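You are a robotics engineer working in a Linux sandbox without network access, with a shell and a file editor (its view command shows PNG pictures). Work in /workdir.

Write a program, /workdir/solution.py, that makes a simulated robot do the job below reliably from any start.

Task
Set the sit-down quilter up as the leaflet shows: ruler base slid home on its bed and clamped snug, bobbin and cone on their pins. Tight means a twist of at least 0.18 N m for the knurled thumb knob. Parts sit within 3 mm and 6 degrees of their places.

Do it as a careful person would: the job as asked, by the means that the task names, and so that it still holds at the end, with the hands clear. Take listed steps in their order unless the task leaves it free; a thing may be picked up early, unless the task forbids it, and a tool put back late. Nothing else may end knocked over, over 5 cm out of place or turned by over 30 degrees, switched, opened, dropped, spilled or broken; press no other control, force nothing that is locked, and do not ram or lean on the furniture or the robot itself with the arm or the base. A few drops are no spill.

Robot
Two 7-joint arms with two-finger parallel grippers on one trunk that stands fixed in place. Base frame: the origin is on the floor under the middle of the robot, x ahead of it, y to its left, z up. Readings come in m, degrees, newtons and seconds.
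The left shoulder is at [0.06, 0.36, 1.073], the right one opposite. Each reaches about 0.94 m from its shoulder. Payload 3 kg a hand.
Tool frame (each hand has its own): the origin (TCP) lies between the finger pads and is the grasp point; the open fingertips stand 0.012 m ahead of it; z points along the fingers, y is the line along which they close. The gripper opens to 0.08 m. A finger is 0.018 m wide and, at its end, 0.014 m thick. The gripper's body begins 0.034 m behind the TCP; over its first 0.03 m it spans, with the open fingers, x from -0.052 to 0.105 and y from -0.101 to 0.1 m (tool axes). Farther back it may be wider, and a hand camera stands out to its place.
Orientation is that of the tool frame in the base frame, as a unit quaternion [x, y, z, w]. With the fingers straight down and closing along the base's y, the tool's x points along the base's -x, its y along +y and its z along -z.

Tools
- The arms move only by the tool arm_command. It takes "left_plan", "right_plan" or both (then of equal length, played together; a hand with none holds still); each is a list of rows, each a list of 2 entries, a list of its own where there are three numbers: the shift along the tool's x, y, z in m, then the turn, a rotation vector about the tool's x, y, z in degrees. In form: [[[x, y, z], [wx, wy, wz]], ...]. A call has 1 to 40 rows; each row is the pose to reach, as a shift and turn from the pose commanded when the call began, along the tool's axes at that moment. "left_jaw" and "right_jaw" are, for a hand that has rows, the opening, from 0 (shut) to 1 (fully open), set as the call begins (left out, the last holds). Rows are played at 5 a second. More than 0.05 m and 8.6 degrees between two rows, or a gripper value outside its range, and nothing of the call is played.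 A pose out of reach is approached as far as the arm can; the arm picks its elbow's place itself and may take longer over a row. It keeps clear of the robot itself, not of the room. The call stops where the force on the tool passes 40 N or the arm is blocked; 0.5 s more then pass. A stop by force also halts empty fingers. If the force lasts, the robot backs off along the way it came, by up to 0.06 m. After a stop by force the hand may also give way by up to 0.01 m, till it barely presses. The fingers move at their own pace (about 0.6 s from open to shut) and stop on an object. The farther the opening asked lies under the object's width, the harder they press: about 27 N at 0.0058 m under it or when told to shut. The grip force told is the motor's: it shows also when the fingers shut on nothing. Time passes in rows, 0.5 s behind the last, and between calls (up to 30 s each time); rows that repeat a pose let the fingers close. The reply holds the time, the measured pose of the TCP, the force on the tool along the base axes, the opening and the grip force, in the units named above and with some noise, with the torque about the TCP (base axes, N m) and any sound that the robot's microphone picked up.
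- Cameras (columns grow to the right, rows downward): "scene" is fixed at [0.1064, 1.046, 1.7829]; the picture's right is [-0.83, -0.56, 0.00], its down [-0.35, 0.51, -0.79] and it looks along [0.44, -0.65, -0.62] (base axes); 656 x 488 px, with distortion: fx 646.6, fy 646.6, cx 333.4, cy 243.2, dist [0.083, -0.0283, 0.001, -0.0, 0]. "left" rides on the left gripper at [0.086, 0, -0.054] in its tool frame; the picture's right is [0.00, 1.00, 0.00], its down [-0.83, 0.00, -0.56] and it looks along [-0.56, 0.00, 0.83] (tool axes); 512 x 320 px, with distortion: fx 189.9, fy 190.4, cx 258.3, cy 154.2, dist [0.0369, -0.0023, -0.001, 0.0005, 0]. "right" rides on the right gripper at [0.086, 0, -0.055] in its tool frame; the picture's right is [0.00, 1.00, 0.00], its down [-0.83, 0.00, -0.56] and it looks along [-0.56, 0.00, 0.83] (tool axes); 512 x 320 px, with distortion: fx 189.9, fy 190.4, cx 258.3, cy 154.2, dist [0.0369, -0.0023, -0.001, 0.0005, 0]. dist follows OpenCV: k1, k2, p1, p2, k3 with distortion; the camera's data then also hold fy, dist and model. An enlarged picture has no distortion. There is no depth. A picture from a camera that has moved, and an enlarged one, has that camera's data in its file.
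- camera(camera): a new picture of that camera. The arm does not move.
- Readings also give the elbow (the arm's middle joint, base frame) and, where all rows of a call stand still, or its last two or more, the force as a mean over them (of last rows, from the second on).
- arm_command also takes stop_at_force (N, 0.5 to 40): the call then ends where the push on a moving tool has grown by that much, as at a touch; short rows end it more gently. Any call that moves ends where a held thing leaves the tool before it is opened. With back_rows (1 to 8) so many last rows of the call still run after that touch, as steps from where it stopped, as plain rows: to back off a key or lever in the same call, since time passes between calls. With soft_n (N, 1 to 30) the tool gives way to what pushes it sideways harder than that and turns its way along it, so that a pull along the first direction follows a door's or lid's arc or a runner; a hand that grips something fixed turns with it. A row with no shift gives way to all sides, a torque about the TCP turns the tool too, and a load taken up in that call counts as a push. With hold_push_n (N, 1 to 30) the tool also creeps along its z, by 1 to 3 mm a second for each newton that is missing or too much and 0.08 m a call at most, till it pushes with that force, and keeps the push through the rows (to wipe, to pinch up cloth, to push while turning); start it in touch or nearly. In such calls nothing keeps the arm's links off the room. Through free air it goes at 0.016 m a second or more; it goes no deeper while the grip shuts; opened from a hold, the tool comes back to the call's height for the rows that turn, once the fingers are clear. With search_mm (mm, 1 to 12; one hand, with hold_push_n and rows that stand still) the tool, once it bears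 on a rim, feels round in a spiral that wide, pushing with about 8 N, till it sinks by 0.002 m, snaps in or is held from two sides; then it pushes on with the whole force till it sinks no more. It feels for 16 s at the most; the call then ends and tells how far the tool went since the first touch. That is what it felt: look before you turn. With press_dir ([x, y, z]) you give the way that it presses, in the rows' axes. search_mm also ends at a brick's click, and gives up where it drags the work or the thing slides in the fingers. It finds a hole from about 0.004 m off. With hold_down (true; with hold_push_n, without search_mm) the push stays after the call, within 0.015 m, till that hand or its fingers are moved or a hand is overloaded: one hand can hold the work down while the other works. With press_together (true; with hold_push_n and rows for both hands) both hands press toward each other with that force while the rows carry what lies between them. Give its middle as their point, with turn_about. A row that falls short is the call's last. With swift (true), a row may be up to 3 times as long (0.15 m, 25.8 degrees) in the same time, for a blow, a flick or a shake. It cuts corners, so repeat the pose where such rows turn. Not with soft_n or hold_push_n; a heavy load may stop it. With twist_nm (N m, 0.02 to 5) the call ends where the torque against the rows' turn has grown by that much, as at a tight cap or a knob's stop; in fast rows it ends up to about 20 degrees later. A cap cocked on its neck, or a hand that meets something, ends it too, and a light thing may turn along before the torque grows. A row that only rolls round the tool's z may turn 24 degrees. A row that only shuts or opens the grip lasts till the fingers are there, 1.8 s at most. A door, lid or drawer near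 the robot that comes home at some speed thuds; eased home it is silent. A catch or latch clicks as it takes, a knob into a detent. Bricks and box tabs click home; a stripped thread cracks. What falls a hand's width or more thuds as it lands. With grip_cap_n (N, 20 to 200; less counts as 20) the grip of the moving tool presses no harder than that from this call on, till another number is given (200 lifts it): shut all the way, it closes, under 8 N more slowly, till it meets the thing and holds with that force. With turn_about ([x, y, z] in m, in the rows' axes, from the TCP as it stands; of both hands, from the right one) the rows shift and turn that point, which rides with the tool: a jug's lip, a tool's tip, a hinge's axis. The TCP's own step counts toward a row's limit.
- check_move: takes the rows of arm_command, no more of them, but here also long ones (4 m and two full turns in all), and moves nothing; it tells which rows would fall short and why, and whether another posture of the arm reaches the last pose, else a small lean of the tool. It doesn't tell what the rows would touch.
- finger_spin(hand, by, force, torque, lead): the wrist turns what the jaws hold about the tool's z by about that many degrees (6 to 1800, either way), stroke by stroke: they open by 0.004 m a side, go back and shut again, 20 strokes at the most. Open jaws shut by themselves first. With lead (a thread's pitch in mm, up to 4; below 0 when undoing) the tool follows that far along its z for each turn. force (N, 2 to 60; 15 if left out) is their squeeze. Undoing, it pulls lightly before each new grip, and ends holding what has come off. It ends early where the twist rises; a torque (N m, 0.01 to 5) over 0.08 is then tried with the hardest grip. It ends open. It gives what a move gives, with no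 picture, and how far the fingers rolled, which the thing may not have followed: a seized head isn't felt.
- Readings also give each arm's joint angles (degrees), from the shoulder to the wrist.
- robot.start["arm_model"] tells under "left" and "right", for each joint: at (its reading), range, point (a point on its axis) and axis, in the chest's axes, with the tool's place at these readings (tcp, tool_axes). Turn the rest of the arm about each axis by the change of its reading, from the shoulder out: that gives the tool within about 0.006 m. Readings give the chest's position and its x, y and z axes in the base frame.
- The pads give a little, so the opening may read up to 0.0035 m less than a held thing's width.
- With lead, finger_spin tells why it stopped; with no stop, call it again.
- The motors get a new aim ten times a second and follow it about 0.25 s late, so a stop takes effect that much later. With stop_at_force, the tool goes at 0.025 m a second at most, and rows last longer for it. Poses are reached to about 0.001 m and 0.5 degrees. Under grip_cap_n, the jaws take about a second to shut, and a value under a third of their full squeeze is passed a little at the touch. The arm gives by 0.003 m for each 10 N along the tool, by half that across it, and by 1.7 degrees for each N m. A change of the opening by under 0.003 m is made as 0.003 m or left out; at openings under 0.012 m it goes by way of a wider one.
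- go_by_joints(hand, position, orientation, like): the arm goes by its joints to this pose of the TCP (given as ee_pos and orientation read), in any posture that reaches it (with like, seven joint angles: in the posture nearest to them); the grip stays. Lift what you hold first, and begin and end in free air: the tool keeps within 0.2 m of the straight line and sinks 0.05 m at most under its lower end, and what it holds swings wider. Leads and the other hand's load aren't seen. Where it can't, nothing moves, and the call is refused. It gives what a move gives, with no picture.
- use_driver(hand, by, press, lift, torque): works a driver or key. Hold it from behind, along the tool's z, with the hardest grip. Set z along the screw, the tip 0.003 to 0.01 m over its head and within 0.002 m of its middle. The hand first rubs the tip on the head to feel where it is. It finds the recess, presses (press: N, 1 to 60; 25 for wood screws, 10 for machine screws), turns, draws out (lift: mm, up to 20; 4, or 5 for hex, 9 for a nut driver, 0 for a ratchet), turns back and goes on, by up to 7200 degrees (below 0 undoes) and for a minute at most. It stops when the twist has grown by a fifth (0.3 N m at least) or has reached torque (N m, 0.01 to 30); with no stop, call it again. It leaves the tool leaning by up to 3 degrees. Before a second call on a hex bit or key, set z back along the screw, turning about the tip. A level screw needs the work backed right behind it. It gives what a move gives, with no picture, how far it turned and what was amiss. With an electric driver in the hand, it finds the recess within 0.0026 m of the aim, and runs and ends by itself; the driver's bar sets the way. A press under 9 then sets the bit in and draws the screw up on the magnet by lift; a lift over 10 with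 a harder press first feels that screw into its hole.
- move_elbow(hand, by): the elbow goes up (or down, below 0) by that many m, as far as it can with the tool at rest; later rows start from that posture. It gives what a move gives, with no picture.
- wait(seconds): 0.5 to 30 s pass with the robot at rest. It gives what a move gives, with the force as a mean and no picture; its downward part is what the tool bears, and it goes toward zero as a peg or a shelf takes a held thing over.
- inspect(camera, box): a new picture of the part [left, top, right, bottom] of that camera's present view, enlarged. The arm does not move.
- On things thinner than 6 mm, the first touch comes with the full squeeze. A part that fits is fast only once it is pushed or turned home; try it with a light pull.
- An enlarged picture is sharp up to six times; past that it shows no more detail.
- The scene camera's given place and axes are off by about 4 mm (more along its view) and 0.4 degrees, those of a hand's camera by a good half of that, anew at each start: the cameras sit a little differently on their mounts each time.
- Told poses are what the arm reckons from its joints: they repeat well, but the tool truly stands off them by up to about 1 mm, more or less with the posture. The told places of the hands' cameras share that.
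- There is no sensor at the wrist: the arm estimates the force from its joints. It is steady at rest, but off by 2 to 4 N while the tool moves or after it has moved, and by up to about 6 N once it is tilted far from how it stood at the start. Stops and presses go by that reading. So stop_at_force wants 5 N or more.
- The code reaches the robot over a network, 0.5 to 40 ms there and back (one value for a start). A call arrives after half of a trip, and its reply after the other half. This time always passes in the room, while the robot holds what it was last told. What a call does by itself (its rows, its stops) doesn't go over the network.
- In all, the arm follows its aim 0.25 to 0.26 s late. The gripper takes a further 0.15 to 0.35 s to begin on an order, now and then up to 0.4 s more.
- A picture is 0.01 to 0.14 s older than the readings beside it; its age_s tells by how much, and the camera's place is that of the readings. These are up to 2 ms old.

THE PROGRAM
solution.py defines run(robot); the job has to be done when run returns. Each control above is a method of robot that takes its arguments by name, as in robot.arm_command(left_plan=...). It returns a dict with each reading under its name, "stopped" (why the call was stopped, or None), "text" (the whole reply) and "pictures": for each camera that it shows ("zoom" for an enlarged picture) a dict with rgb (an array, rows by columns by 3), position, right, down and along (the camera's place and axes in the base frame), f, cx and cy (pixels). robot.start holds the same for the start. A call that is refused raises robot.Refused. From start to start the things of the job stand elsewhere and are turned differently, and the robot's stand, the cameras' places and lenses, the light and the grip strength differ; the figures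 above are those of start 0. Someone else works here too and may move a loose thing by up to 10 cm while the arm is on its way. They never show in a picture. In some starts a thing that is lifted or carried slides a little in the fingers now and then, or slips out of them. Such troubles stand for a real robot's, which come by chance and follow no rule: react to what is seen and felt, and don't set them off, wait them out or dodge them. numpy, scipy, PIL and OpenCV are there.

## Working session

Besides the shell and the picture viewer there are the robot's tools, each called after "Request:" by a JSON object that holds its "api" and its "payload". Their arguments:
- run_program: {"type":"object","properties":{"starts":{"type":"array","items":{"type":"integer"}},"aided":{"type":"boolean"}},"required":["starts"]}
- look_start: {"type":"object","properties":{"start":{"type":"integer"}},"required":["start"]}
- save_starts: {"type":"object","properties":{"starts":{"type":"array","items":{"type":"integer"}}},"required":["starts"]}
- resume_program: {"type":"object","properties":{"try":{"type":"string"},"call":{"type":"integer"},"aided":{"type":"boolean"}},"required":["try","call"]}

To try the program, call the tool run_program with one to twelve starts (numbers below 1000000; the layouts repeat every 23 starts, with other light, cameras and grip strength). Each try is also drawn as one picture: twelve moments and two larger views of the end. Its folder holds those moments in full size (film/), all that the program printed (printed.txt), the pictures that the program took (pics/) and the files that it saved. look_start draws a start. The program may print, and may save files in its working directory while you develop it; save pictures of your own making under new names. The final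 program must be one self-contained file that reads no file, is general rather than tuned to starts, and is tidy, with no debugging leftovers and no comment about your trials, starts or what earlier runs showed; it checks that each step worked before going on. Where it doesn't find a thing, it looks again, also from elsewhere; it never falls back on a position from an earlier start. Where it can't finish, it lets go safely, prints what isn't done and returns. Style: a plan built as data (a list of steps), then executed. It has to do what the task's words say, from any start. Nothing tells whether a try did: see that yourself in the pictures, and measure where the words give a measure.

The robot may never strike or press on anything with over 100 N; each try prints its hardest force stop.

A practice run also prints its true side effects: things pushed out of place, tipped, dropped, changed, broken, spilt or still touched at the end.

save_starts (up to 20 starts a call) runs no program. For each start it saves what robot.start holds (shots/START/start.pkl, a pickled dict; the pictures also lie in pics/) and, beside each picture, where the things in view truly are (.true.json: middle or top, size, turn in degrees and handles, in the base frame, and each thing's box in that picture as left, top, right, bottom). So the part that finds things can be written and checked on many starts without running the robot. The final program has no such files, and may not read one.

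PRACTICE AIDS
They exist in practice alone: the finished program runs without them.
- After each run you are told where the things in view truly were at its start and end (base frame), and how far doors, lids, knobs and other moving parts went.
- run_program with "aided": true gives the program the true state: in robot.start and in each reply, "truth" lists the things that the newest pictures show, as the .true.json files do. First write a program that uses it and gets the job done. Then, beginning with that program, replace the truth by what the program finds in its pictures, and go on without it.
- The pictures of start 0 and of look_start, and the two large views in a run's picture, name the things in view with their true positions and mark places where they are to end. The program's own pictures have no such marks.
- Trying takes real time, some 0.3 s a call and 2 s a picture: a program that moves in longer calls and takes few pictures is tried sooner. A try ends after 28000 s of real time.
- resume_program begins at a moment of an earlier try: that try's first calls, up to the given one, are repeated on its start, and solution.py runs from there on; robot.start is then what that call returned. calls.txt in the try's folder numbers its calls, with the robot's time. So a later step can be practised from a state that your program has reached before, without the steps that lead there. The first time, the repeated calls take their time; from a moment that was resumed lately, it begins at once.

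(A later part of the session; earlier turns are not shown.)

```bash
cd /workdir/dev; cat h_handle.py
```

```text
# ---------------------------------------------------------------- taking and setting down

class Grip:
    """Where the tool stands in a part's frame, how wide the part is there and how little the grip is liked."""

    def __init__(self, pose, width, cost=0.0):
        self.pose, self.width, self.cost = pose, width, cost
        self.opening = max(width + 0.011, 0.03)


def from_above(width, tips, tilt, at=(0, 0), yaw=0, cost=0.0):
    """A grip whose fingertips go down to the given height; a positive tilt raises the camera."""
    tool = turn(Z, yaw) @ DOWN @ turn(Y, tilt)
    anchor = apply(tool, (-0.006 * np.sin(np.radians(2 * tilt)), 0, 0.012))
    lowest = apply(tool, [(x, 0, 0.012) for x in (-0.009, 0.009)])[:, 2].min()
    return Grip(moved(tool, (at[0] - anchor[0], at[1] - anchor[1], tips - lowest)), width, cost + abs(tilt) / 200)


def across(width, height, tilt, short=0.003, cost=0.0):
    """A grip on a turned part at a height of its axis, with the TCP short of the axis."""
    return Grip(shift(z=height) @ DOWN @ turn(Y, tilt) @ shift(z=-short), width, cost)


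class Goal:
    """A pose for a part.

    lead is the way back from it to where its approach begins, near names the things that it is fitted to,
    and twist is how far it must be possible to turn it there about its axis.
    """

    def __init__(self, pose, lead=0.015 * Z, near=(), twist=0, cost=0.0):
        self.pose, self.lead, self.near, self.twist, self.cost = pose, lead, near, twist, cost

    def path(self, pose, grip):
        at = pose @ grip.pose
        twisted = [pose @ turn(Z, k * self.twist) @ grip.pose for k in (-1, 1, 0) if self.twist]
        return [moved(at, self.lead), at, *twisted, at @ shift(z=-0.04)]


TILTS = (0, 15, -15, 30, -28, 45, -45, 60)
CARRY_GRIPS = {
    BOBBIN: [from_above(0.025, 0.0012, tilt) for tilt in TILTS + (66,)],
    WASHER: [from_above(0.0218, 0.0008, tilt) for tilt in TILTS + (66,)],
    KNOB: [from_above(0.015, KNOB_HEAD + 0.008, tilt) for tilt in TILTS] + [
        across(0.015, 0.037, 70, 0.002), across(0.028, 0.01, 90), across(0.028, 0.01, -90)],
    CONE: [from_above(0.0216, 0.0885, tilt) for tilt in TILTS] + [
        across(0.041, 0.06, tilt, cost=0.5) for tilt in (65, 90, -65, -90)],
    JAW: [from_above(0.052, 0.0012 - JAW_THICK, tilt, (0, y), yaw, abs(y) * 5)
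          for tilt in TILTS[:6] for yaw in (90, -90) for y in (0, -0.02, 0.02)]}
CARRY_GRIPS[JAW] += [Grip(side @ from_above(0.052, 0.001 - JAW_THICK, tilt, (0, 0.018), 90).pose, 0.052, 0.3)
                     for side in (np.eye(4), JAW_FLIP) for tilt in (45, 52)]
FINGERS_DOWN = [from_above(0, 0, tilt).pose for tilt in (0, 25, -28, 40, 48, 54, 58)]
HALF_OPEN = 0.04
Move = collections.namedtuple("Move", "cost hand grip postures pick put")


def spins(part, pose):
    """The poses in which a part looks the same."""
    if not part.turned:
        return [pose]
    return [pose @ twin @ turn(Z, yaw) for twin in UPRIGHT + part.twins for yaw in range(0, 360, 15)]


class Handler(Bench):
    """Picks parts up, keeps track of how they sit in the fingers, and sets them down."""

    def roomy(self, paths, cost, *surroundings):
        """Those of the paths that leave the hand room, as (cost, path)."""
        rooms = self.room.hand_room([path[1] for path in paths], *surroundings)
        kept = np.flatnonzero(rooms > 0.003)
        if len(kept):
            rooms[kept] = self.room.hand_room([along(paths[i]) for i in kept], *surroundings).min(1)
        return [(cost + max(1 - room / 0.014, 0) + self.is_barred(path[1]), path)
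                for path, room in zip(paths, rooms) if room > 0.003]

    def is_barred(self, tool):
        """Whether a hand has been of no avail at nearly this pose."""
        return any(np.less(apart(tool, other), (0.006, 10)).all() for other in self.barred)

    def pick_paths(self, part, grip):
        """Ways in, along the fingers or from straight above, each with the lift that follows."""
        found, floor = [], underside(part, self.poses[part])
        for upright in (0, 1):
            paths = []
            for pose in spins(part, self.poses[part]):
                at = pose @ grip.pose
                back = Z if upright else -at[:3, 2]
                paths.append([moved(at, 0.07 * back), at, moved(at, 0.016 * Z)])
            found += self.roomy(paths, 0.15 * upright, grip.opening, (part.name,), floor, ("risers",))
        return found

    def put_paths(self, part, grip, goals):
        found = []
        for goal in goals:
            paths = [goal.path(pose, grip) for pose in spins(part, goal.pose)]
            floor = underside(part, goal.pose) if goal.lead[2] > 0.01 else TABLE
            found += self.roomy(paths, goal.cost, grip.width + 0.012, (part.name,), floor, goal.near)
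        return found

    def rating(self, hand, path):
        """How well a hand can follow a path; kept in mind until something is moved."""
        key = hand, np.array([self.poses[BASE], *path]).tobytes()
        if key not in self.ratings:
            self.ratings[key] = hand.posture_for(path)[0]
        return self.ratings[key]

    def plan(self, part, grips, goals, hands=None):
        """The cheapest move that brings a part to one of the goals, or None."""
        queue, tolls, moves, tries = [], {}, [], 0
        for grip in grips:
            picks = self.pick_paths(part, grip)
            puts = self.put_paths(part, grip, goals) if picks else []
            for hand in (hands or self.hands) if puts else ():
                costs, turns = [], []
                for paths in (picks, puts):
                    costs.append(vec(*(cost + abs(path[1][1, 3] - hand.kin.shoulder[1, 3]) / 4 for cost, path in paths)))
                    turns.append(np.array([path[1][:3, :3].ravel() for _, path in paths]))
                turning = np.arccos(np.clip((turns[0] @ turns[1].T - 1) / 2, -1, 1))
                totals = (grip.cost + np.add.outer(*costs) + turning / 5).ravel().tolist()
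                for cost, ((_, pick), (_, put)) in zip(totals, itertools.product(picks, puts)):
                    queue.append((cost, len(queue), 0, hand, grip, pick, put))
        heapq.heapify(queue)
        while queue and tries < (6 if moves else 16):
            cost, number, checked, hand, grip, pick, put = heapq.heappop(queue)
            if moves and cost + 0.7 * apart(pick[1], put[1])[0] + 0.15 > moves[0].cost:
                break
            if checked < 2:
                path = (pick, put)[checked]
                if (hand, id(path)) not in tolls:
                    tolls[hand, id(path)] = 1 - self.rating(hand, path)
                if tolls[hand, id(path)] < 0.8:
                    heapq.heappush(queue, (cost + tolls[hand, id(path)], number, checked + 1, hand, grip, pick, put))
                continue
            tries += 1
            load = apply(inv(grip.pose), part.corners)
            for toll, way in self.room.ways(pick[-1], put[0], grip.width, load, (part.name,)):
                postures = hand.postures_along(way[1:], put, pick)
                if postures is not None:
                    moves = sorted(moves + [Move(cost + toll, hand, grip, postures, pick, put)], key=lambda m: m.cost)
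                    break
        if moves: print("plan", part.name, moves[0].hand.side, round(moves[0].cost, 2), tries, np.round([moves[0].pick[1][:3, 2], moves[0].put[1][:3, 2]], 2).tolist())  # dev
        return moves[0] if moves else None

    def close_in(self, hand, part, grip, lead):
        """Approaches a part while watching it; tells whether it still lies where it was seen."""
        views = []
        for share_of_way in (1, 0.45):
            pose = self.poses[part]
            if views:
                hand.go(moved(pose @ grip.pose, share_of_way * lead), step=0.02)
            views.append(hand.look(part.centre(pose), 1.3 * part.radius + 0.012))
            pose, share = fit(part.features, pose, views, level(0.006, 0.001, 4), 0.006, self.hiders(part.name))
            certainty = evidence(part.features, pose, views[-1:], 0.0015, self.hiders(part.name))
            print("  close", part.name, round(share, 2), round(certainty, 2), pose[:3, 3] - self.poses[part][:3, 3])  # dev
            if share < (0.35 if part in self.doubted and certainty > 0.35 else 0.52):
                self.doubted.add(part)
                return False
            upright = part.turned and abs(pose[2, 2]) > 0.9
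            self.note(part, frame(self.poses[part][:3, :3], pose[:3, 3]) if upright else pose)
        return True

    def look_again(self, hand, part):
        self.forget(part)
        if not self.search(part, [hand.look(part.centre(self.poses[part]), part.radius + 0.11)], hand):
            self.find(part)

    def bring(self, part, move):
        """Picks a part up and carries it to where its approach begins; if it is gone, finds it again and says no."""
        _, hand, grip, postures, pick, put = move
        self.note(part, pick[1] @ inv(grip.pose))
        self.stand_by(hand.other)
        hand.travel(pick, grip.opening, postures[0])
        if self.close_in(hand, part, grip, pick[0][:3, 3] - pick[1][:3, 3]) and self.grasp(hand, part, grip):
            hand.go(moved(hand.aim, pick[2][:3, 3] - pick[1][:3, 3]), step=0.008)
            self.check_hold(hand)
            hand.carry(put)
            self.check_hold(hand)
            return True
        hand.go(pick[0], opening=grip.opening)
        self.look_again(hand, part)
        return False

    def relocate(self, part, grips, goals, hands=None):
        """Sets a part down at one of the goals; tells whether a hand could."""
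        for _ in range(4):
            move = self.plan(part, grips, goals, hands)
            if not move:
                return False
            if self.bring(part, move):
                pose = move.put[1] @ inv(move.grip.pose)
                self.put_down(move.hand, pose)
                if part is BASE:
                    move.hand.go(moved(move.hand.aim, 0.11 * Z))
                if part is BASE or not self.seen_at(move.hand, part, pose):
                    self.look_again(move.hand, part)
                return True
        raise Trouble(f"the {part.name} could not be gripped")

    def within_grasp(self, part, count=1):
        """Whether the part can easily be picked up where it lies, in so many ways."""
        ways = (path for grip in CARRY_GRIPS[part] for cost, path in self.pick_paths(part, grip)
                if any(self.rating(hand, path) > 0.25 + cost / 4 for hand in self.hands))
        return len(list(itertools.islice(ways, count))) == count

    def presses(self, part):
        """Tool poses that press one finger's corner on the middle of a flat, round part, which then follows it."""
        pose = self.poses[part]
        if part not in (BOBBIN, WASHER) or abs(pose[2, 2]) < 0.99:
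            return []
        middle = shift(*part.centre(pose)[:2], part.blocks[0].at(pose).top - 0.003)
        return [middle @ turn(Z, yaw) @ turn(X, roll) @ shift(y=(HALF_OPEN / 2 + 0.011) * np.sign(roll)) @ tool
                for roll in (-8, 8, -12, 12) for tool in FINGERS_DOWN[1:] for yaw in range(0, 360, 3)]

    def pushes(self, part, heading):
        """Tool poses with the shut fingers just behind a part that is to be pushed along a heading."""
        pose, way = self.poses[part], turn(Z, heading)[:3, 0]
        blocks, bottom = [block.at(pose) for block in part.blocks], underside(part, pose)
        top = min(max(block.top for block in blocks), bottom + 0.03)
        tools = np.array([shift(*part.centre(pose)[:2], height) @ turn(Z, heading + side + askew) @ tool
                          for askew in (0, -7, 7, -14, 14) for side in (0, 90, 180, 270) for tool in FINGERS_DOWN
                          for height in {bottom + 0.0015, max(top - 0.0035, bottom + 0.0015), (bottom + top) / 2}])
        fingers, backs = np.array([ball for ball in hand_balls(0) if ball[2] > -0.03]), np.arange(0, 0.08, 0.002)
        balls = placed(tools, fingers) - backs[:, None, None, None] * way
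        gaps = (np.min([block.distance(balls) for block in blocks], 0) - fingers[:, 3]).min(-1).T
        return [moved(tool, -(backs[gap < 0.003].max() + 0.002) * way) for tool, gap in zip(tools, gaps) if gap.min() < 0]

    def reachable(self, part, tools, opening):
        """The roomiest of some tool poses at a part that a hand can take, as (hand, tool pose)."""
        if not tools:
            return []
        rooms = self.room.hand_room(tools, opening, (part.name,), underside(part, self.poses[part]))
        ranked = np.argsort(-np.minimum(rooms, 0.014), kind="stable")[:np.sum(rooms > 0.002)]
        takes = ((hand, tools[index]) for index in ranked if not self.is_barred(tools[index]) for hand in self.hands
                 if len(hand.kin.solutions(tools[index], 15.0)) and hand.posture_for([tools[index]])[0] > 0.2)
        return list(itertools.islice(takes, 12))

    def shoves(self, part):
        """Ways along the table that nothing bars, short ones first, as (heading, shift, the pose that it leads to)."""
        pose, flat = self.poses[part], levelled(part, self.poses[part])
        for length, heading in itertools.product((0.04, 0.08, 0.12, 0.16, 0.2), range(0, 360, 15)):
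            way = length * turn(Z, heading)[:3, 0]
            track = part.centre(pose) + np.linspace(0, 1, 20)[:, None, None] * way
            room = self.room.clearance(track, part.radius, (part.name, "table"), track[0, 0, 2])
            end = moved(flat, way + (TABLE - underside(part, flat)) * Z)
            rolls = part.turned and abs(pose[2, 2]) < 0.4 and abs(pose[:3, 2] @ way) < 0.7 * length
            if (room.min() >= min(room[0] - 0.001, 0.004) and track[-1, 0, 0] > self.room.table_front + 0.05 and not rolls
                    and self.room.clearance(apply(end, part.corners), 0, (part.name, "table")) > 0.005):
                yield heading, way, end

    def shove_options(self, part):
        """Means to shove a part, the surest first, as (opening, hands with tool poses, shift, the pose it leads to)."""
        shoves, presses = list(self.shoves(part)), self.reachable(part, self.presses(part), HALF_OPEN)
        pushes = functools.cache(lambda heading: self.reachable(part, self.pushes(part, heading), 0))
        yield from ((HALF_OPEN, presses, way, end) for _, way, end in shoves)
        yield from ((0, pushes(heading), way, end) for heading, way, end in shoves)

    def shove_path(self, part):
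        """A hand, its opening and a path to draw or push a part along to where it is easily picked up, or None."""
        pose, floor = self.poses[part], underside(part, self.poses[part])
        for opening, takes, way, end in self.shove_options(part):
            options = []
            for hand, at in takes:
                for back in (-at[:3, 2], Z, unit(unit(way) + 0.3 * Z)):
                    path = [moved(at, 0.06 * back + 0.005 * Z), moved(at, 0.012 * back + 0.005 * Z), at, moved(at, way),
                            moved(at, way + 0.005 * Z) @ shift(z=-0.04)]
                    room = self.room.hand_room(along(along(path)), opening, (part.name,), floor).min()
                    approach = self.room.hand_room(along(along(path[:2])), opening, (), floor).min()
                    if room > 0.002 and approach > 0 and len(options) < 8:
                        options.append((min(room / 0.012, hand.posture_for(path)[0]), hand, path))
            rating, hand, path = max(options, key=by_score, default=(0, None, None))
            self.note(part, end)
            helps = rating > 0.15 and self.within_grasp(part, 6)
            self.note(part, pose)
            if helps:
                print("drag", part.name, hand.side, "press" if opening else "push", round(rating, 2), np.round(way, 2), np.round(path[1][:3, 1:3].T, 2).tolist())  # dev
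                return hand, opening, path
        return None

    def shove(self, part):
        """Draws or pushes a part to where it is easily picked up; tells whether a hand could try."""
        found, planned = self.shove_path(part), self.poses[part]
        if not found:
            return False
        hand, opening, path = found
        self.stand_by(hand.other)
        hand.travel(path, opening)
        if self.close_in(hand, part, Grip(inv(planned) @ path[2], 0), path[0][:3, 3] - path[2][:3, 3]):
            start, near, at, end, away = (self.poses[part] @ inv(planned) @ pose for pose in path)
            self.barred.append(at)
            if hand.slide(near, at, step=0.004, stop_at_force=16):
                hand.go(near, start, step=0.012)
            else:
                hand.slide(end, step=0.005, stop_at_force=15)
                self.poses[part] = hand.aim @ inv(at) @ self.poses[part]
                hand.go(hand.aim @ inv(end) @ away, step=0.012)
        self.look_again(hand, part)
        return True

    def grasp(self, hand, part, grip):
        goal = self.poses[part] @ grip.pose
        if hand.slide(goal, step=0.008, stop_at_force=12):
            self.barred.append(goal)
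            return False
        hand.settle(goal)
        hand.fingers(0)
        if not -0.004 < hand.gap - grip.width < 0.0015:
            hand.fingers(grip.opening)
            return False
        seat = inv(hand.pose) @ self.poses[part]
        hand.part, hand.width, hand.trail = part, hand.gap, []
        hand.seat = moved(seat, Y * (inv(grip.pose)[1, 3] - seat[1, 3]))
        self.forget(part)
        return True

    def check_hold(self, hand):
        """Looks at how the part sits between the fingers and takes note of any slip."""
        part, pose = hand.part, hand.load
        if not hand.holding:
            raise Trouble(f"the {part.name} has left the fingers")
        if part is BASE:
            return
        view = hand.look(part.centre(pose), 1.3 * part.radius + 0.008)
        features, tool = part.features + part.marks, hand.pose
        kept, share = fit(features, pose, [view], vec(0.0002, 0.0002, 0.0002, 0.2, 0.2, 0.2), 0.001, about=tool)
        slid, slid_share = fit(features, pose, [view], vec(0.002, 0.0003, 0.002, 0.5, 4, 0.5), 0.005, about=tool)
        print("  hold", part.name, *[f"{s:.2f} {np.round((apply(inv(tool), part.centre(p)) - part.centre(hand.seat)) * 1000, 1)} {np.round(rotation_to(hand.seat, inv(tool) @ p) @ hand.seat[:3, :3].T, 1)}" for s, p in ((share, kept), (slid_share, slid))])  # dev
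        hand.seat = inv(tool) @ (slid if slid_share > share + 0.15 else kept)

    def sight(self, hand, features, pose, points, *skip):
        """The pose of something as the hand, in its present posture, sees it from both sides and past what it holds."""
        start, views, points = hand.aim, [], apply(pose, points)
        hiders = self.hiders(*skip)
        for side in (-1, 1):
            for aside, back in ((0.05, 0.015), (0.035, 0.03), (0.03, 0.06), (0.03, 0.09), (0.015, 0.01), (0.02, 0.12), (0, 0)):
                station = start @ shift(0, side * aside, -back)
                load = [block.at(station @ hand.seat) for block in hand.part.blocks] if hand.part else []
                eye = apply(station, hand.mount[:3, 3])
                if not any(block.hides(eye, points).any() for block in load + hiders) and hand.just_ahead([station], 0.15, 0.015):
                    hand.go(station, step=0.02)
                    views.append(hand.look(points.mean(0), 0.022 + norm(points[0] - points[-1]) / 2))
                    views[-1].hiders += load
                    hand.go(start, step=0.02)
                    break
        seen, share = pinpoint(features, pose, views, hiders)
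        print("  sight", len(views), round(share, 2), np.round((apply(seen @ inv(pose), points[0]) - points[0]) * 1000, 1), np.round(rotation_to(pose, seen), 2))  # dev
        return seen if share > 0.45 else pose

    def release(self, hand, pose):
        """Lets go of the held part at a pose and draws the hand back."""
        hand.fingers(hand.width + 0.012)
        self.note(hand.part, pose)
        hand.part = None
        hand.slide(hand.aim @ shift(z=-0.04), step=0.012)

    def put_down(self, hand, pose):
        """Lowers the held part on to its support and lets it go."""
        goal = pose @ inv(hand.seat)
        if not hand.slide(moved(goal, 0.007 * Z), step=0.006, stop_at_force=18):
            hand.slide(moved(goal, -0.001 * Z), step=0.0012, stop_at_force=15 if hand.part is BASE else 8)
        self.release(hand, pose)

    def seen_at(self, hand, part, pose):
        """Whether a part is seen at a pose, from where the hand stands or from the front."""
        point, hiders = part.centre(pose), self.hiders(part.name)
        eyes = [point + self.machine[:3, :3] @ (-0.13, y, z) for z in (0.1, 0.16) for y in (0, 0.06, -0.06)]
        for again in (False, True):
            if not again or self.face(hand, point, eyes):
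                view = hand.look(point, 1.3 * part.radius + 0.012)
                seen, share = fit(part.features, pose, [view], level(0.002, 0.001, 4, 4), 0.005, hiders)
                certainty = evidence(part.features, seen, [view], 0.0015, hiders)
                print("  confirm", part.name, round(share, 2), round(certainty, 2), np.round((part.centre(seen) - point) * 1000, 1), np.round(rotation_to(pose, seen), 1))  # dev
                if min(share, certainty) > 0.3 and norm(part.centre(seen) - point) < 0.006:
                    return True
        return False

    def confirm(self, hand, part, pose):
        if not self.seen_at(hand, part, pose):
            self.forget(part)
            raise Trouble(f"the {part.name} is not seen in its place")

    def recover(self):
        """Empties the hands after a mishap: what they still hold goes back the way it came."""
        for hand in self.hands:
            if hand.holding:
                while hand.trail:
                    *rest, joints = hand.trail
                    hand.hop_along([joints])
                    hand.trail = rest
                self.put_down(hand, self.poses[hand.part])
            lost, hand.part = hand.part, None
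            if lost:
                self.poses[lost] = shift(*lost.centre(hand.load)[:2], TABLE) @ lost.stances[0][0]
                hand.fingers(hand.width + 0.012)
            back = hand.aim @ shift(z=-0.04)
            here, there = self.room.hand_room([hand.aim, back], hand.gap)
            if there > min(here, 0.01) and (lost or here < 0.01):
                hand.slide(back, step=0.01, stop_at_force=15)
```

```bash
cd /workdir/dev; cat e_move.py
```

```text
# ---------------------------------------------------------------- moving

NOMINAL_MOUNT = aimed((0.0856, 0, -0.0547), vec(-0.5624, 0, 0.8269), Y)
PADS = Lines([line for s in (-1, 1) for line in (
    [(0.0087, s * 0.04932, -0.0041), (0.0087, s * 0.04932, 0.0059), (0, s, 0)],
    [(0.006, s * 0.04782, -0.0059), (-0.008, s * 0.04782, -0.0059), (0, s, 0)],
    [(0.0077, s * 0.041, 0.0103), (0.0077, s * 0.0475, 0.0103), (0, 0, 1)],
    [(-0.0089, s * 0.042, -0.0052), (-0.0089, s * 0.0475, -0.0052), (0, 0, -1)])], dark)
CAMERA = Block((0.02, -0.022, -0.1), (0.112, 0.022, -0.04))
WIDE_OPEN = 0.08
TURNINGS = (0, 1), (0, 0), (1, 1)  # a carried thing turns all along its way, at the start or at the end


class Trouble(Exception):
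    """A step did not work out."""


class Room:
    """The blocks that the arms must keep clear of, by the name of their thing."""

    def __init__(self):
        self.things = {"stand": [Block((-0.3, -0.6, 0), (0.21, 0.6, TABLE))]
                       + [post(0.09, TABLE, 0.9, shift(0.05, y)) for y in (-0.36, 0.36)],
                       "table": [Block((0.45, -2, TABLE - 0.04), (1.3, 2, TABLE))]}
        self.table_front, self.detours = None, []

    def blocks(self, skip=(), above=0.0):
        return [block for name, blocks in self.things.items() if name not in skip
                for block in blocks if block.top > above]

    def clearance(self, centres, radii, skip=(), above=0.0):
        """The least distance of balls (..., k, 3) from the things."""
        least, blocks, columns = np.ones(centres.shape[:-1]), self.blocks(skip, above), centres.reshape(-1, 3).T.copy()
        low, high = np.reshape([block.bounds for block in blocks], (-1, 2, 3)).transpose(1, 0, 2)
        gaps = norm(np.maximum(np.maximum(low - columns.max(1), columns.min(1) - high), 0), axis=1)
        for block in itertools.compress(blocks, gaps < np.max(radii) + 0.05):
            least = np.minimum(least, block.distance(centres))
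        return (least - radii).min(-1)

    def hand_room(self, poses, opening, skip=(), floor=0.0, near=()):
        """A hand's clearance; its fingers may come close to a floor of the given height and to the things named near."""
        balls = hand_balls(opening)
        body, fingers = balls[balls[:, 2] < -0.03], balls[balls[:, 2] >= -0.03]
        least = np.minimum(self.clearance(placed(poses, body), body[:, 3], skip),
                           self.clearance(placed(poses, fingers), fingers[:, 3], skip + near, floor + 0.001))
        corners = np.array([(x, y, 0.012) for x in (-0.009, 0.009) for y in (-opening / 2 - 0.014, opening / 2 + 0.014)])
        return np.where(placed(poses, corners)[..., 2].min(-1) > floor, least, -1)

    def ways(self, a, b, opening, load, skip):
        """A few clear ways for a hand with a load, as (cost, poses). Low and short ones come first."""
        def room(poses):
            return np.minimum(self.hand_room(poses, opening, skip), self.clearance(placed(poses, load), 0, skip))

        def clear(poses):
            return np.all(room(poses) >= needed(np.array(poses)[:, :3, 3]))

        needed, count = allowance([a[:3, 3], b[:3, 3]], room([a, b]), 0.1, 0.013), 0
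        starts = [a] + [a @ shift(z=-back) for back in (0.04, 0.08) if a[2, 2] > -0.9]
        queue, shapes = [], {}
        for back, start in enumerate(starts):
            tracks = [np.array([start[:3, 3], *detour, b[:3, 3]]) * (1, 1, 0)
                      for detour in [[]] + self.detours + [detour[::-1] for detour in self.detours]]
            lengths = [norm(np.diff(track, axis=0), axis=1).sum() for track in tracks]
            for (track, length), turning, long_way in itertools.product(zip(tracks, lengths), TURNINGS, (False, True)):
                if length < lengths[0] + 0.45:
                    cost = 0.7 * length + 0.1 * (turning != (0, 1)) + 0.3 * long_way + 0.25 * back
                    queue.append((cost, 0.0, len(queue), start, (track, turning, long_way)))
        heapq.heapify(queue)
        while queue and count < 5:
            cost, rise, number, start, style = heapq.heappop(queue)
            if not rise:
                shapes[number] = np.array(swept(start, b, *style))
            across = shift(z=min(start[2, 3], b[2, 3]) + rise) @ shapes[number]
            more = 0.015 + 0.2 * rise
            if clear(across[::3]):
                way = [a, start][start is a:] + [*between(start, across[0], 0.06, 90)[:-1], *across,
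                                                 *between(across[-1], b, 0.06, 90)]
                if clear(along(way)):
                    yield cost, way
                    count, more = count + 1, more + 0.05
            if rise + more < 0.35:
                heapq.heappush(queue, (cost + 4 * more, rise + more, number, start, style))

    def supports(self, spot, skip, within):
        """The heights of the low, flat tops under a spot or within a distance of it."""
        return sorted({round(block.top, 4) for block in self.blocks(skip, TABLE - 0.001)
                       if block.top < TABLE + 0.02 and block.distance(vec(*spot[:2], block.top - 0.003)) < within})


def allowance(ends, rooms, growth, ample):
    """The clearance that is asked for on a way: ample, but near its ends little more than there is at them."""
    return lambda places: np.minimum(ample, (0.85 * rooms - 0.002 + growth * norm(places[:, None] - ends, axis=-1)).min(1))


def along(path):
    """The poses of a path, and two more between each pair of them."""
    return [path[0]] + [moved(a @ turn(rotation_to(a, b), k), k * (b[:3, 3] - a[:3, 3]))
                        for a, b in zip(path, path[1:]) for k in (1 / 3, 2 / 3, 1)]


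def placed(poses, balls):
    """The centres (..., k, 3) of balls that ride on each of the poses."""
    poses = np.asarray(poses)
    return balls[:, :3] @ np.swapaxes(poses[..., :3, :3], -1, -2) + poses[..., None, :3, 3]


class Hand:
    """One arm with its gripper and camera."""

    def __init__(self, robot, side, room, readings):
        self.robot, self.side, self.room, self.readings = robot, side, room, readings
        self.kin = Kinematics(robot.start, side)
        self.lens = robot.start["pictures"][side]
        self.mount = NOMINAL_MOUNT
        self.bias = (camera_pose(self.lens) @ inv(NOMINAL_MOUNT))[:3, 3] - self.pose[:3, 3]
        self.aim = self.pose
        self.part, self.seat, self.width, self.trail = None, None, None, []
        self.other = None
        self.random = np.random.default_rng(0)

    # Readings

    def read(self, name):
        return np.array(self.readings[f"{self.side}_{name}"], float)

    @property
    def pose(self):
        return frame(Rotation.from_quat(self.read("orientation")).as_matrix(), self.read("ee_pos"))

    @property
    def joints(self):
        return self.read("joint angles")

    @property
    def gap(self):
        return float(self.read("finger_gap"))

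    @property
    def load(self):
        """The pose of the part that the hand holds."""
        return self.pose @ self.seat

    @property
    def holding(self):
        return self.part is not None and self.gap > self.width - 0.004

    def call(self, control, **arguments):
        try:
            reply = getattr(self.robot, control)(**arguments)
        except self.robot.Refused as refusal:
            raise Trouble(f"{control} was refused: {refusal}") from refusal
        self.readings.update(reply)
        return reply

    # Looking

    def look(self, point, radius):
        """An enlarged view of the surroundings of a point."""
        local = apply(inv(self.pose @ self.mount), point)
        middle = self.lens["f"] * local[:2] / max(local[2], 0.02) + (self.lens["cx"], self.lens["cy"])
        size = vec(*self.lens["rgb"].shape[1::-1])
        half = np.clip(self.lens["f"] * radius / max(local[2], 0.02) / size[1], 1 / 12, 0.499) * size
        middle = np.clip(middle, half, size - 1 - half)
        return self.picture(np.r_[middle - half, middle + half])

    def picture(self, box):
        picture = self.call("inspect", camera=self.side, box=[int(round(edge)) for edge in box])["pictures"]["zoom"]
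        tool = moved(camera_pose(picture) @ inv(NOMINAL_MOUNT), -self.bias)
        view = View(picture, tool @ self.mount, [block.at(tool) for block in self.finger_blocks()])
        view.tool = tool
        return view

    def panorama(self):
        """The camera's whole view, and the two halves of what lies ahead of the fingers."""
        wide, high = self.lens["rgb"].shape[1::-1]
        return [self.picture(vec(*box) * (wide, high, wide, high))
                for box in ((0, 0, 0.998, 0.997), (0.06, 0.06, 0.56, 0.56), (0.45, 0.06, 0.95, 0.56))]

    def finger_blocks(self):
        y = self.gap / 2
        return [Block((-0.05, -0.102, -0.1), (0.021, 0.102, -0.033))] + [
            Block((-wide, s * (y + inner), back), (wide, s * (y + outer), front))
            for s in (-1, 1) for wide, inner, outer, back, front in
            ((0.0098, -0.001, 0.0155, -0.008, 0.0115), (0.0112, 0.005, 0.027, -0.035, -0.006))]

    def calibrate(self):
        """Finds how the camera sits on its mount, from the open fingers' pads."""
        views = [self.look(apply(self.pose, (0, s * 0.046, 0.001)), 0.018) for s in (-1, 1)]
        tool = views[0].tool
        _, seen = scan([PADS], views, [tool], grid(*[(-0.0078, 0.0078, 0.0006)] * 3), 0.0005)
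        about_camera = Lines([[*apply(inv(NOMINAL_MOUNT), line[:2]), line[2] @ NOMINAL_MOUNT[:3, :3]]
                              for line in PADS.lines], dark)
        for view in views:
            view.hiders = []
        seen, share = fit([about_camera], seen @ NOMINAL_MOUNT, views, level(0.002, 0.002, 0.1, 0.1), 0.0008)
        if share > 0.6:
            self.mount = NOMINAL_MOUNT @ inv(seen) @ tool @ NOMINAL_MOUNT
        return share > 0.6

    # Straight moves

    def send(self, poses, opening=None, **options):
        """Plays poses as rows; tells why the call was stopped, if it was."""
        options[f"{self.side}_plan"] = [[apply(inv(self.aim), pose[:3, 3]).tolist(), rotation_to(self.aim, pose).tolist()]
                                        for pose in poses]
        if opening is not None:
            options[f"{self.side}_jaw"] = float(np.clip(opening / WIDE_OPEN, 0, 1))
        stopped = self.call("arm_command", **options)["stopped"]
        distance, degrees = apart(self.pose, poses[-1])
        followed = not stopped and distance < 0.004 and degrees < 2 and not {"hold_push_n", "soft_n"} & set(options)
        self.aim = poses[-1] if followed else self.pose
        return stopped

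    def slide(self, *goals, step=0.03, degrees=7.0, rest=2, opening=None, **options):
        """Goes straight through the goals; tells why it stopped short, if it did."""
        poses = [pose for a, b in zip((self.aim,) + goals, goals) for pose in between(a, b, step, degrees)]
        poses += poses[-1:] * rest
        for first in range(0, len(poses), 40):
            stopped = self.send(poses[first:first + 40], opening if first == 0 else None, **options)
            if stopped:
                return stopped
        return None

    def go(self, *goals, **options):
        """Goes straight through free air to the last goal."""
        stopped = self.slide(*goals, **options)
        if stopped or apart(self.pose, goals[-1])[0] > 0.006:
            raise Trouble(f"the {self.side} hand did not get through ({stopped or 'out of reach'})")

    def settle(self, goal):
        """Takes out what is left between the tool and the goal."""
        for _ in range(3):
            miss = goal[:3, 3] - self.pose[:3, 3]
            if norm(miss) < 0.0006:
                break
            self.send([moved(self.aim, 0.6 * miss)] * 3)
        self.aim = goal

    def fingers(self, opening):
        self.send([self.aim] * 6, opening)

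    # Planning

    def body(self, joints):
        """Balls of the arm and a few round the hand, as centres and radii."""
        tool = self.kin.tool(joints)
        rough = np.array([(0, -0.06, -0.06, 0.06), (0, 0.06, -0.06, 0.06), (0.07, 0, -0.06, 0.04), (0, 0, -0.13, 0.06)])
        return np.concatenate([self.kin.balls(joints), placed(tool, rough)], 1), np.r_[ARM_BALLS[:, 4], rough[:, 3]]

    def arm_room(self, joints, with_other=True):
        """The clearance of the links from the room, of the hand from its shoulder, and between the arms."""
        centres, radii = self.body(joints)
        least = self.room.clearance(centres[:, 3:len(ARM_BALLS)], radii[3:len(ARM_BALLS)])
        own = norm(centres[:, 9:, None] - np.concatenate(
            [centres[:, :2], np.tile(self.kin.shoulder[:3, 3], (len(centres), 1, 1))], 1)[:, None], axis=-1)
        least = np.minimum(least, (own - radii[9:, None] - 0.09).min((1, 2)))
        if with_other:
            others, other_radii = self.other.body(self.other.joints)
            gaps = norm(centres[:, :, None] - others[0], axis=-1) - radii[:, None] - other_radii
            least = np.minimum(least, gaps.min((1, 2)) - 0.03)
        return least

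    def rate(self, starts, path, with_other=False):
        """How well (1 is ample, 0 is not at all) the path can be followed from each starting posture."""
        poses = [path[0]] + [pose for a, b in zip(path, path[1:]) for pose in between(a, b, 0.03, 8)]
        passed = self.kin.follow(starts, poses)
        flat = passed.reshape(-1, 7)
        good = np.minimum(self.kin.margin(flat) / 15, self.arm_room(flat, with_other) / 0.03)
        good = good.reshape(passed.shape[:2]).min(1)
        jump = np.abs(np.diff(passed, axis=1, prepend=passed[:, :1])).max((1, 2))
        missed = norm(self.kin.tool(passed[:, -1])[:, :3, 3] - path[-1][:3, 3], axis=1) > 0.002
        return np.where(missed, -1, np.minimum(np.minimum(good, 2 - jump / 15), 1))

    def posture_for(self, path, with_other=False):
        """The best starting posture for a path, as (rating, joints)."""
        starts = self.kin.solutions(path[0], 4.0)
        if len(starts):
            starts = starts[self.arm_room(starts, with_other) > 0]
        if not len(starts):
            return -1.0, None
        rating = self.rate(starts, path, with_other)
        best = np.argmax(rating - norm(starts - self.joints, axis=1) / 1200)
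        return rating[best], starts[best]

    def best_pose(self, options):
        """Of some (pose, cost), the one that leaves most room to hand and arm, or None."""
        rooms = self.room.hand_room([pose for pose, _ in options], WIDE_OPEN)
        costs = [cost + apart(self.pose, pose)[1] / 1500 for pose, cost in options]
        bounds = np.minimum(rooms / 0.04, 1) - costs - (rooms < 0.012)
        best = 0.2, None
        for index in np.argsort(-bounds)[:24]:
            if bounds[index] > best[0] + 0.05:
                value = min(bounds[index], self.posture_for([options[index][0]], True)[0] - costs[index])
                best = max(best, (value, options[index][0]), key=by_score)
        return best[1]

    def free(self, a, b, needed):
        """Whether the straight way in joint space keeps the needed clearance."""
        joints = np.linspace(a, b, int(np.abs(b - a).max() / 3) + 2)
        return all(np.all(self.transit_room(some) >= needed(some)) for some in (joints[[len(joints) // 2]], joints[::5], joints))

    def transit_room(self, joints):
        tool = self.kin.tool(joints)
        least = np.minimum(self.arm_room(joints), self.room.hand_room(tool, self.gap))
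        if self.part:
            load = placed(tool @ self.seat, self.part.corners)
            least = np.minimum(least, self.room.clearance(load, 0))
            x, _, z = load.mean(-2).T
            least = np.min([least, x - self.room.table_front + 0.04, TABLE + 0.5 - z], 0)
        return least

    def raised(self, joints, needed):
        """Postures (with how far they lead) that draw the tool back and up, clear of everything."""
        pose, found = self.kin.tool(joints)[0], [(0.0, joints)]
        for back, up in itertools.product((0 * X, -0.07 * pose[:3, 2], -0.06 * X, -0.14 * X), (0.02, 0.08, 0.15, 0.25, 0.35)):
            lifted = self.kin.follow(joints, between(pose, moved(pose, back + up * Z), 0.05, 8))[0, -1]
            if self.kin.margin(lifted)[0] > 3 and self.free(joints, lifted, needed):
                found.append((norm(back) + up, lifted))
        return found

    def route(self, goal):
        """Postures that lead clear of everything to the goal posture: directly, or up, across and down."""
        start = self.joints
        for growth, ample in ((0.0004, 0.03), (0.0001, 0.015)):
            needed = allowance([start, goal], self.transit_room(np.array([start, goal])), growth, ample)
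            if self.free(start, goal, needed):
                return [start, goal]
            exits = [self.raised(end, needed) for end in (start, goal)]
            for (_, a), (_, b) in sorted(itertools.product(*exits), key=lambda pair: pair[0][0] ** 2 + pair[1][0] ** 2)[:150]:
                if self.free(a, b, needed):
                    return [start, a, b, goal]
            way = self.roundabout([[[end, joints] for _, joints in found] for end, found in zip((start, goal), exits)], needed)
            if way:
                return way
        raise Trouble(f"the {self.side} arm finds no clear way")

    def roundabout(self, trees, needed):
        """A clear way between the roots of two trees of postures, grown at random toward each other, or None."""
        start, goal = (tree[0][0] for tree in trees)
        for turn_number in range(1000):
            spread = 25 + turn_number / 4
            target = np.clip(start + self.random.random() * (goal - start) + spread * self.random.normal(size=7),
                             self.kin.low + 8, self.kin.high - 8)
            grown, facing = trees[turn_number % 2], trees[1 - turn_number % 2]
            branch = min(grown, key=lambda way: norm(way[-1] - target))
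            target = branch[-1] + (target - branch[-1]) * min(1, 45 / norm(target - branch[-1]))
            if not self.free(branch[-1], target, needed):
                continue
            grown.append(branch + [target])
            meeting = min(facing, key=lambda way: norm(way[-1] - target))
            if self.free(target, meeting[-1], needed):
                way = (grown[-1] + meeting[::-1])[::1 if turn_number % 2 == 0 else -1]
                short = [way.pop(0)]
                while way:
                    last = next((i for i in range(len(way) - 1, 0, -1) if self.free(short[-1], way[i], needed)), 0)
                    short.append(way[last])
                    way = way[last + 1:]
                return short
        return None

    def hop(self, joints):
        pose = self.kin.tool(joints)[0]
        self.trail += [self.joints, joints]
        stopped = self.call("go_by_joints", hand=self.side, position=pose[:3, 3].tolist(),
                            orientation=Rotation.from_matrix(pose[:3, :3]).as_quat().tolist(),
                            like=joints.tolist())["stopped"]
        self.aim = pose if not stopped and apart(self.pose, pose)[0] < 0.004 else self.pose
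        if stopped:
            raise Trouble(f"the {self.side} arm was stopped on its way ({stopped})")

    def swing(self, goal):
        """Goes by the joints to a posture, in hops that are short enough to keep to the checked way."""
        way = self.route(goal)
        for a, b in zip(way, way[1:]):
            for joints in np.linspace(a, b, int(np.ceil(np.abs(b - a).max() / 40)) + 1)[1:]:
                self.hop(joints)

    def postures_along(self, way, then, before=None):
        """Postures that keep the tool on a way and can then follow a path, or None.

        They begin at the present posture or, to plan ahead, at any from which the path before can be followed.
        """
        def toll(good, weight):
            return weight * (1 - good) ** 2 + 1000 * (good < 0.12)

        ways, costs = self.joints[None, None], np.zeros(1)
        if before:
            starts = self.kin.solutions(before[0], 4.0)
            if not len(starts):
                return None
            ways = np.stack([starts, self.kin.follow(starts, along(before))[:, -1]], 1)
            costs = toll(self.rate(starts, before), 40)
        for pose in way:
            joints = self.kin.solutions(pose, 2.5)
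            if not len(joints) or costs.min() > 1000:
                return None
            good = np.minimum(np.minimum(self.kin.margin(joints) / 15, self.arm_room(joints, not before) / 0.03), 1)
            steps = norm(joints[:, None] - ways[:, -1], axis=-1)
            totals = costs + (steps / 30) ** 3 + 1000 * (steps > 75)
            ways = np.concatenate([ways[totals.argmin(1)], joints[:, None]], 1)
            costs = totals.min(1) + toll(good, 10)
        costs += toll(self.rate(ways[:, -1], then), 40)
        return ways[costs.argmin()] if costs.min() < 1000 else None

    def hop_along(self, postures):
        """Goes through the postures; a hop that would sag is split in two."""
        for joints in postures:
            middle = (self.joints + joints) / 2
            a, sagging, b = self.kin.tool([self.joints, middle, joints])
            straight = frame(sagging[:3, :3], (a[:3, 3] + b[:3, 3]) / 2)
            if straight[2, 3] - sagging[2, 3] > 0.005:
                self.hop(self.kin.follow(middle, [straight])[0, -1])
            if np.abs(joints - self.joints).max() > 1:
                self.hop(joints)

    def carry(self, path):
        """Brings what the hand holds to the start of a path, low over the table if the arm can."""
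        for _, way in self.room.ways(self.aim, path[0], self.gap, apply(self.seat, self.part.corners), ()):
            postures = self.postures_along(way[1:], path)
            if postures is not None:
                self.hop_along(postures)
                return self.go(path[0])
        return self.travel(path)

    def just_ahead(self, path, rating, least=0.0):
        """Whether a short, straight move leads to the path, in a posture that follows it well enough."""
        distance, degrees = apart(self.pose, path[0])
        if distance > 0.2 or degrees > 30:
            return False
        passed = self.kin.follow(self.joints, between(self.pose, path[0], 0.02, 6))[0]
        room = self.transit_room(np.vstack([self.joints, passed]))
        return (room.min() >= min(0.03, 0.85 * min(room[0], max(room[-1], least)) - 0.002)
                and self.rate(self.joints, [self.pose] + path, True)[0] >= rating)

    def travel(self, path, opening=None, posture=None):
        """Brings the tool to the start of a path, in the given posture or in one that can follow all of it."""
        if opening is not None and opening < self.gap - 0.005:
            self.fingers(opening)
        if posture is None:
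            rating, posture = self.posture_for(path, True)
            if rating <= 0:
                raise Trouble(f"the {self.side} arm cannot reach")
            if self.just_ahead(path, min(0.7, rating - 0.1)):
                posture = None
        if posture is not None:
            self.swing(posture)
        self.go(path[0], opening=opening)
```

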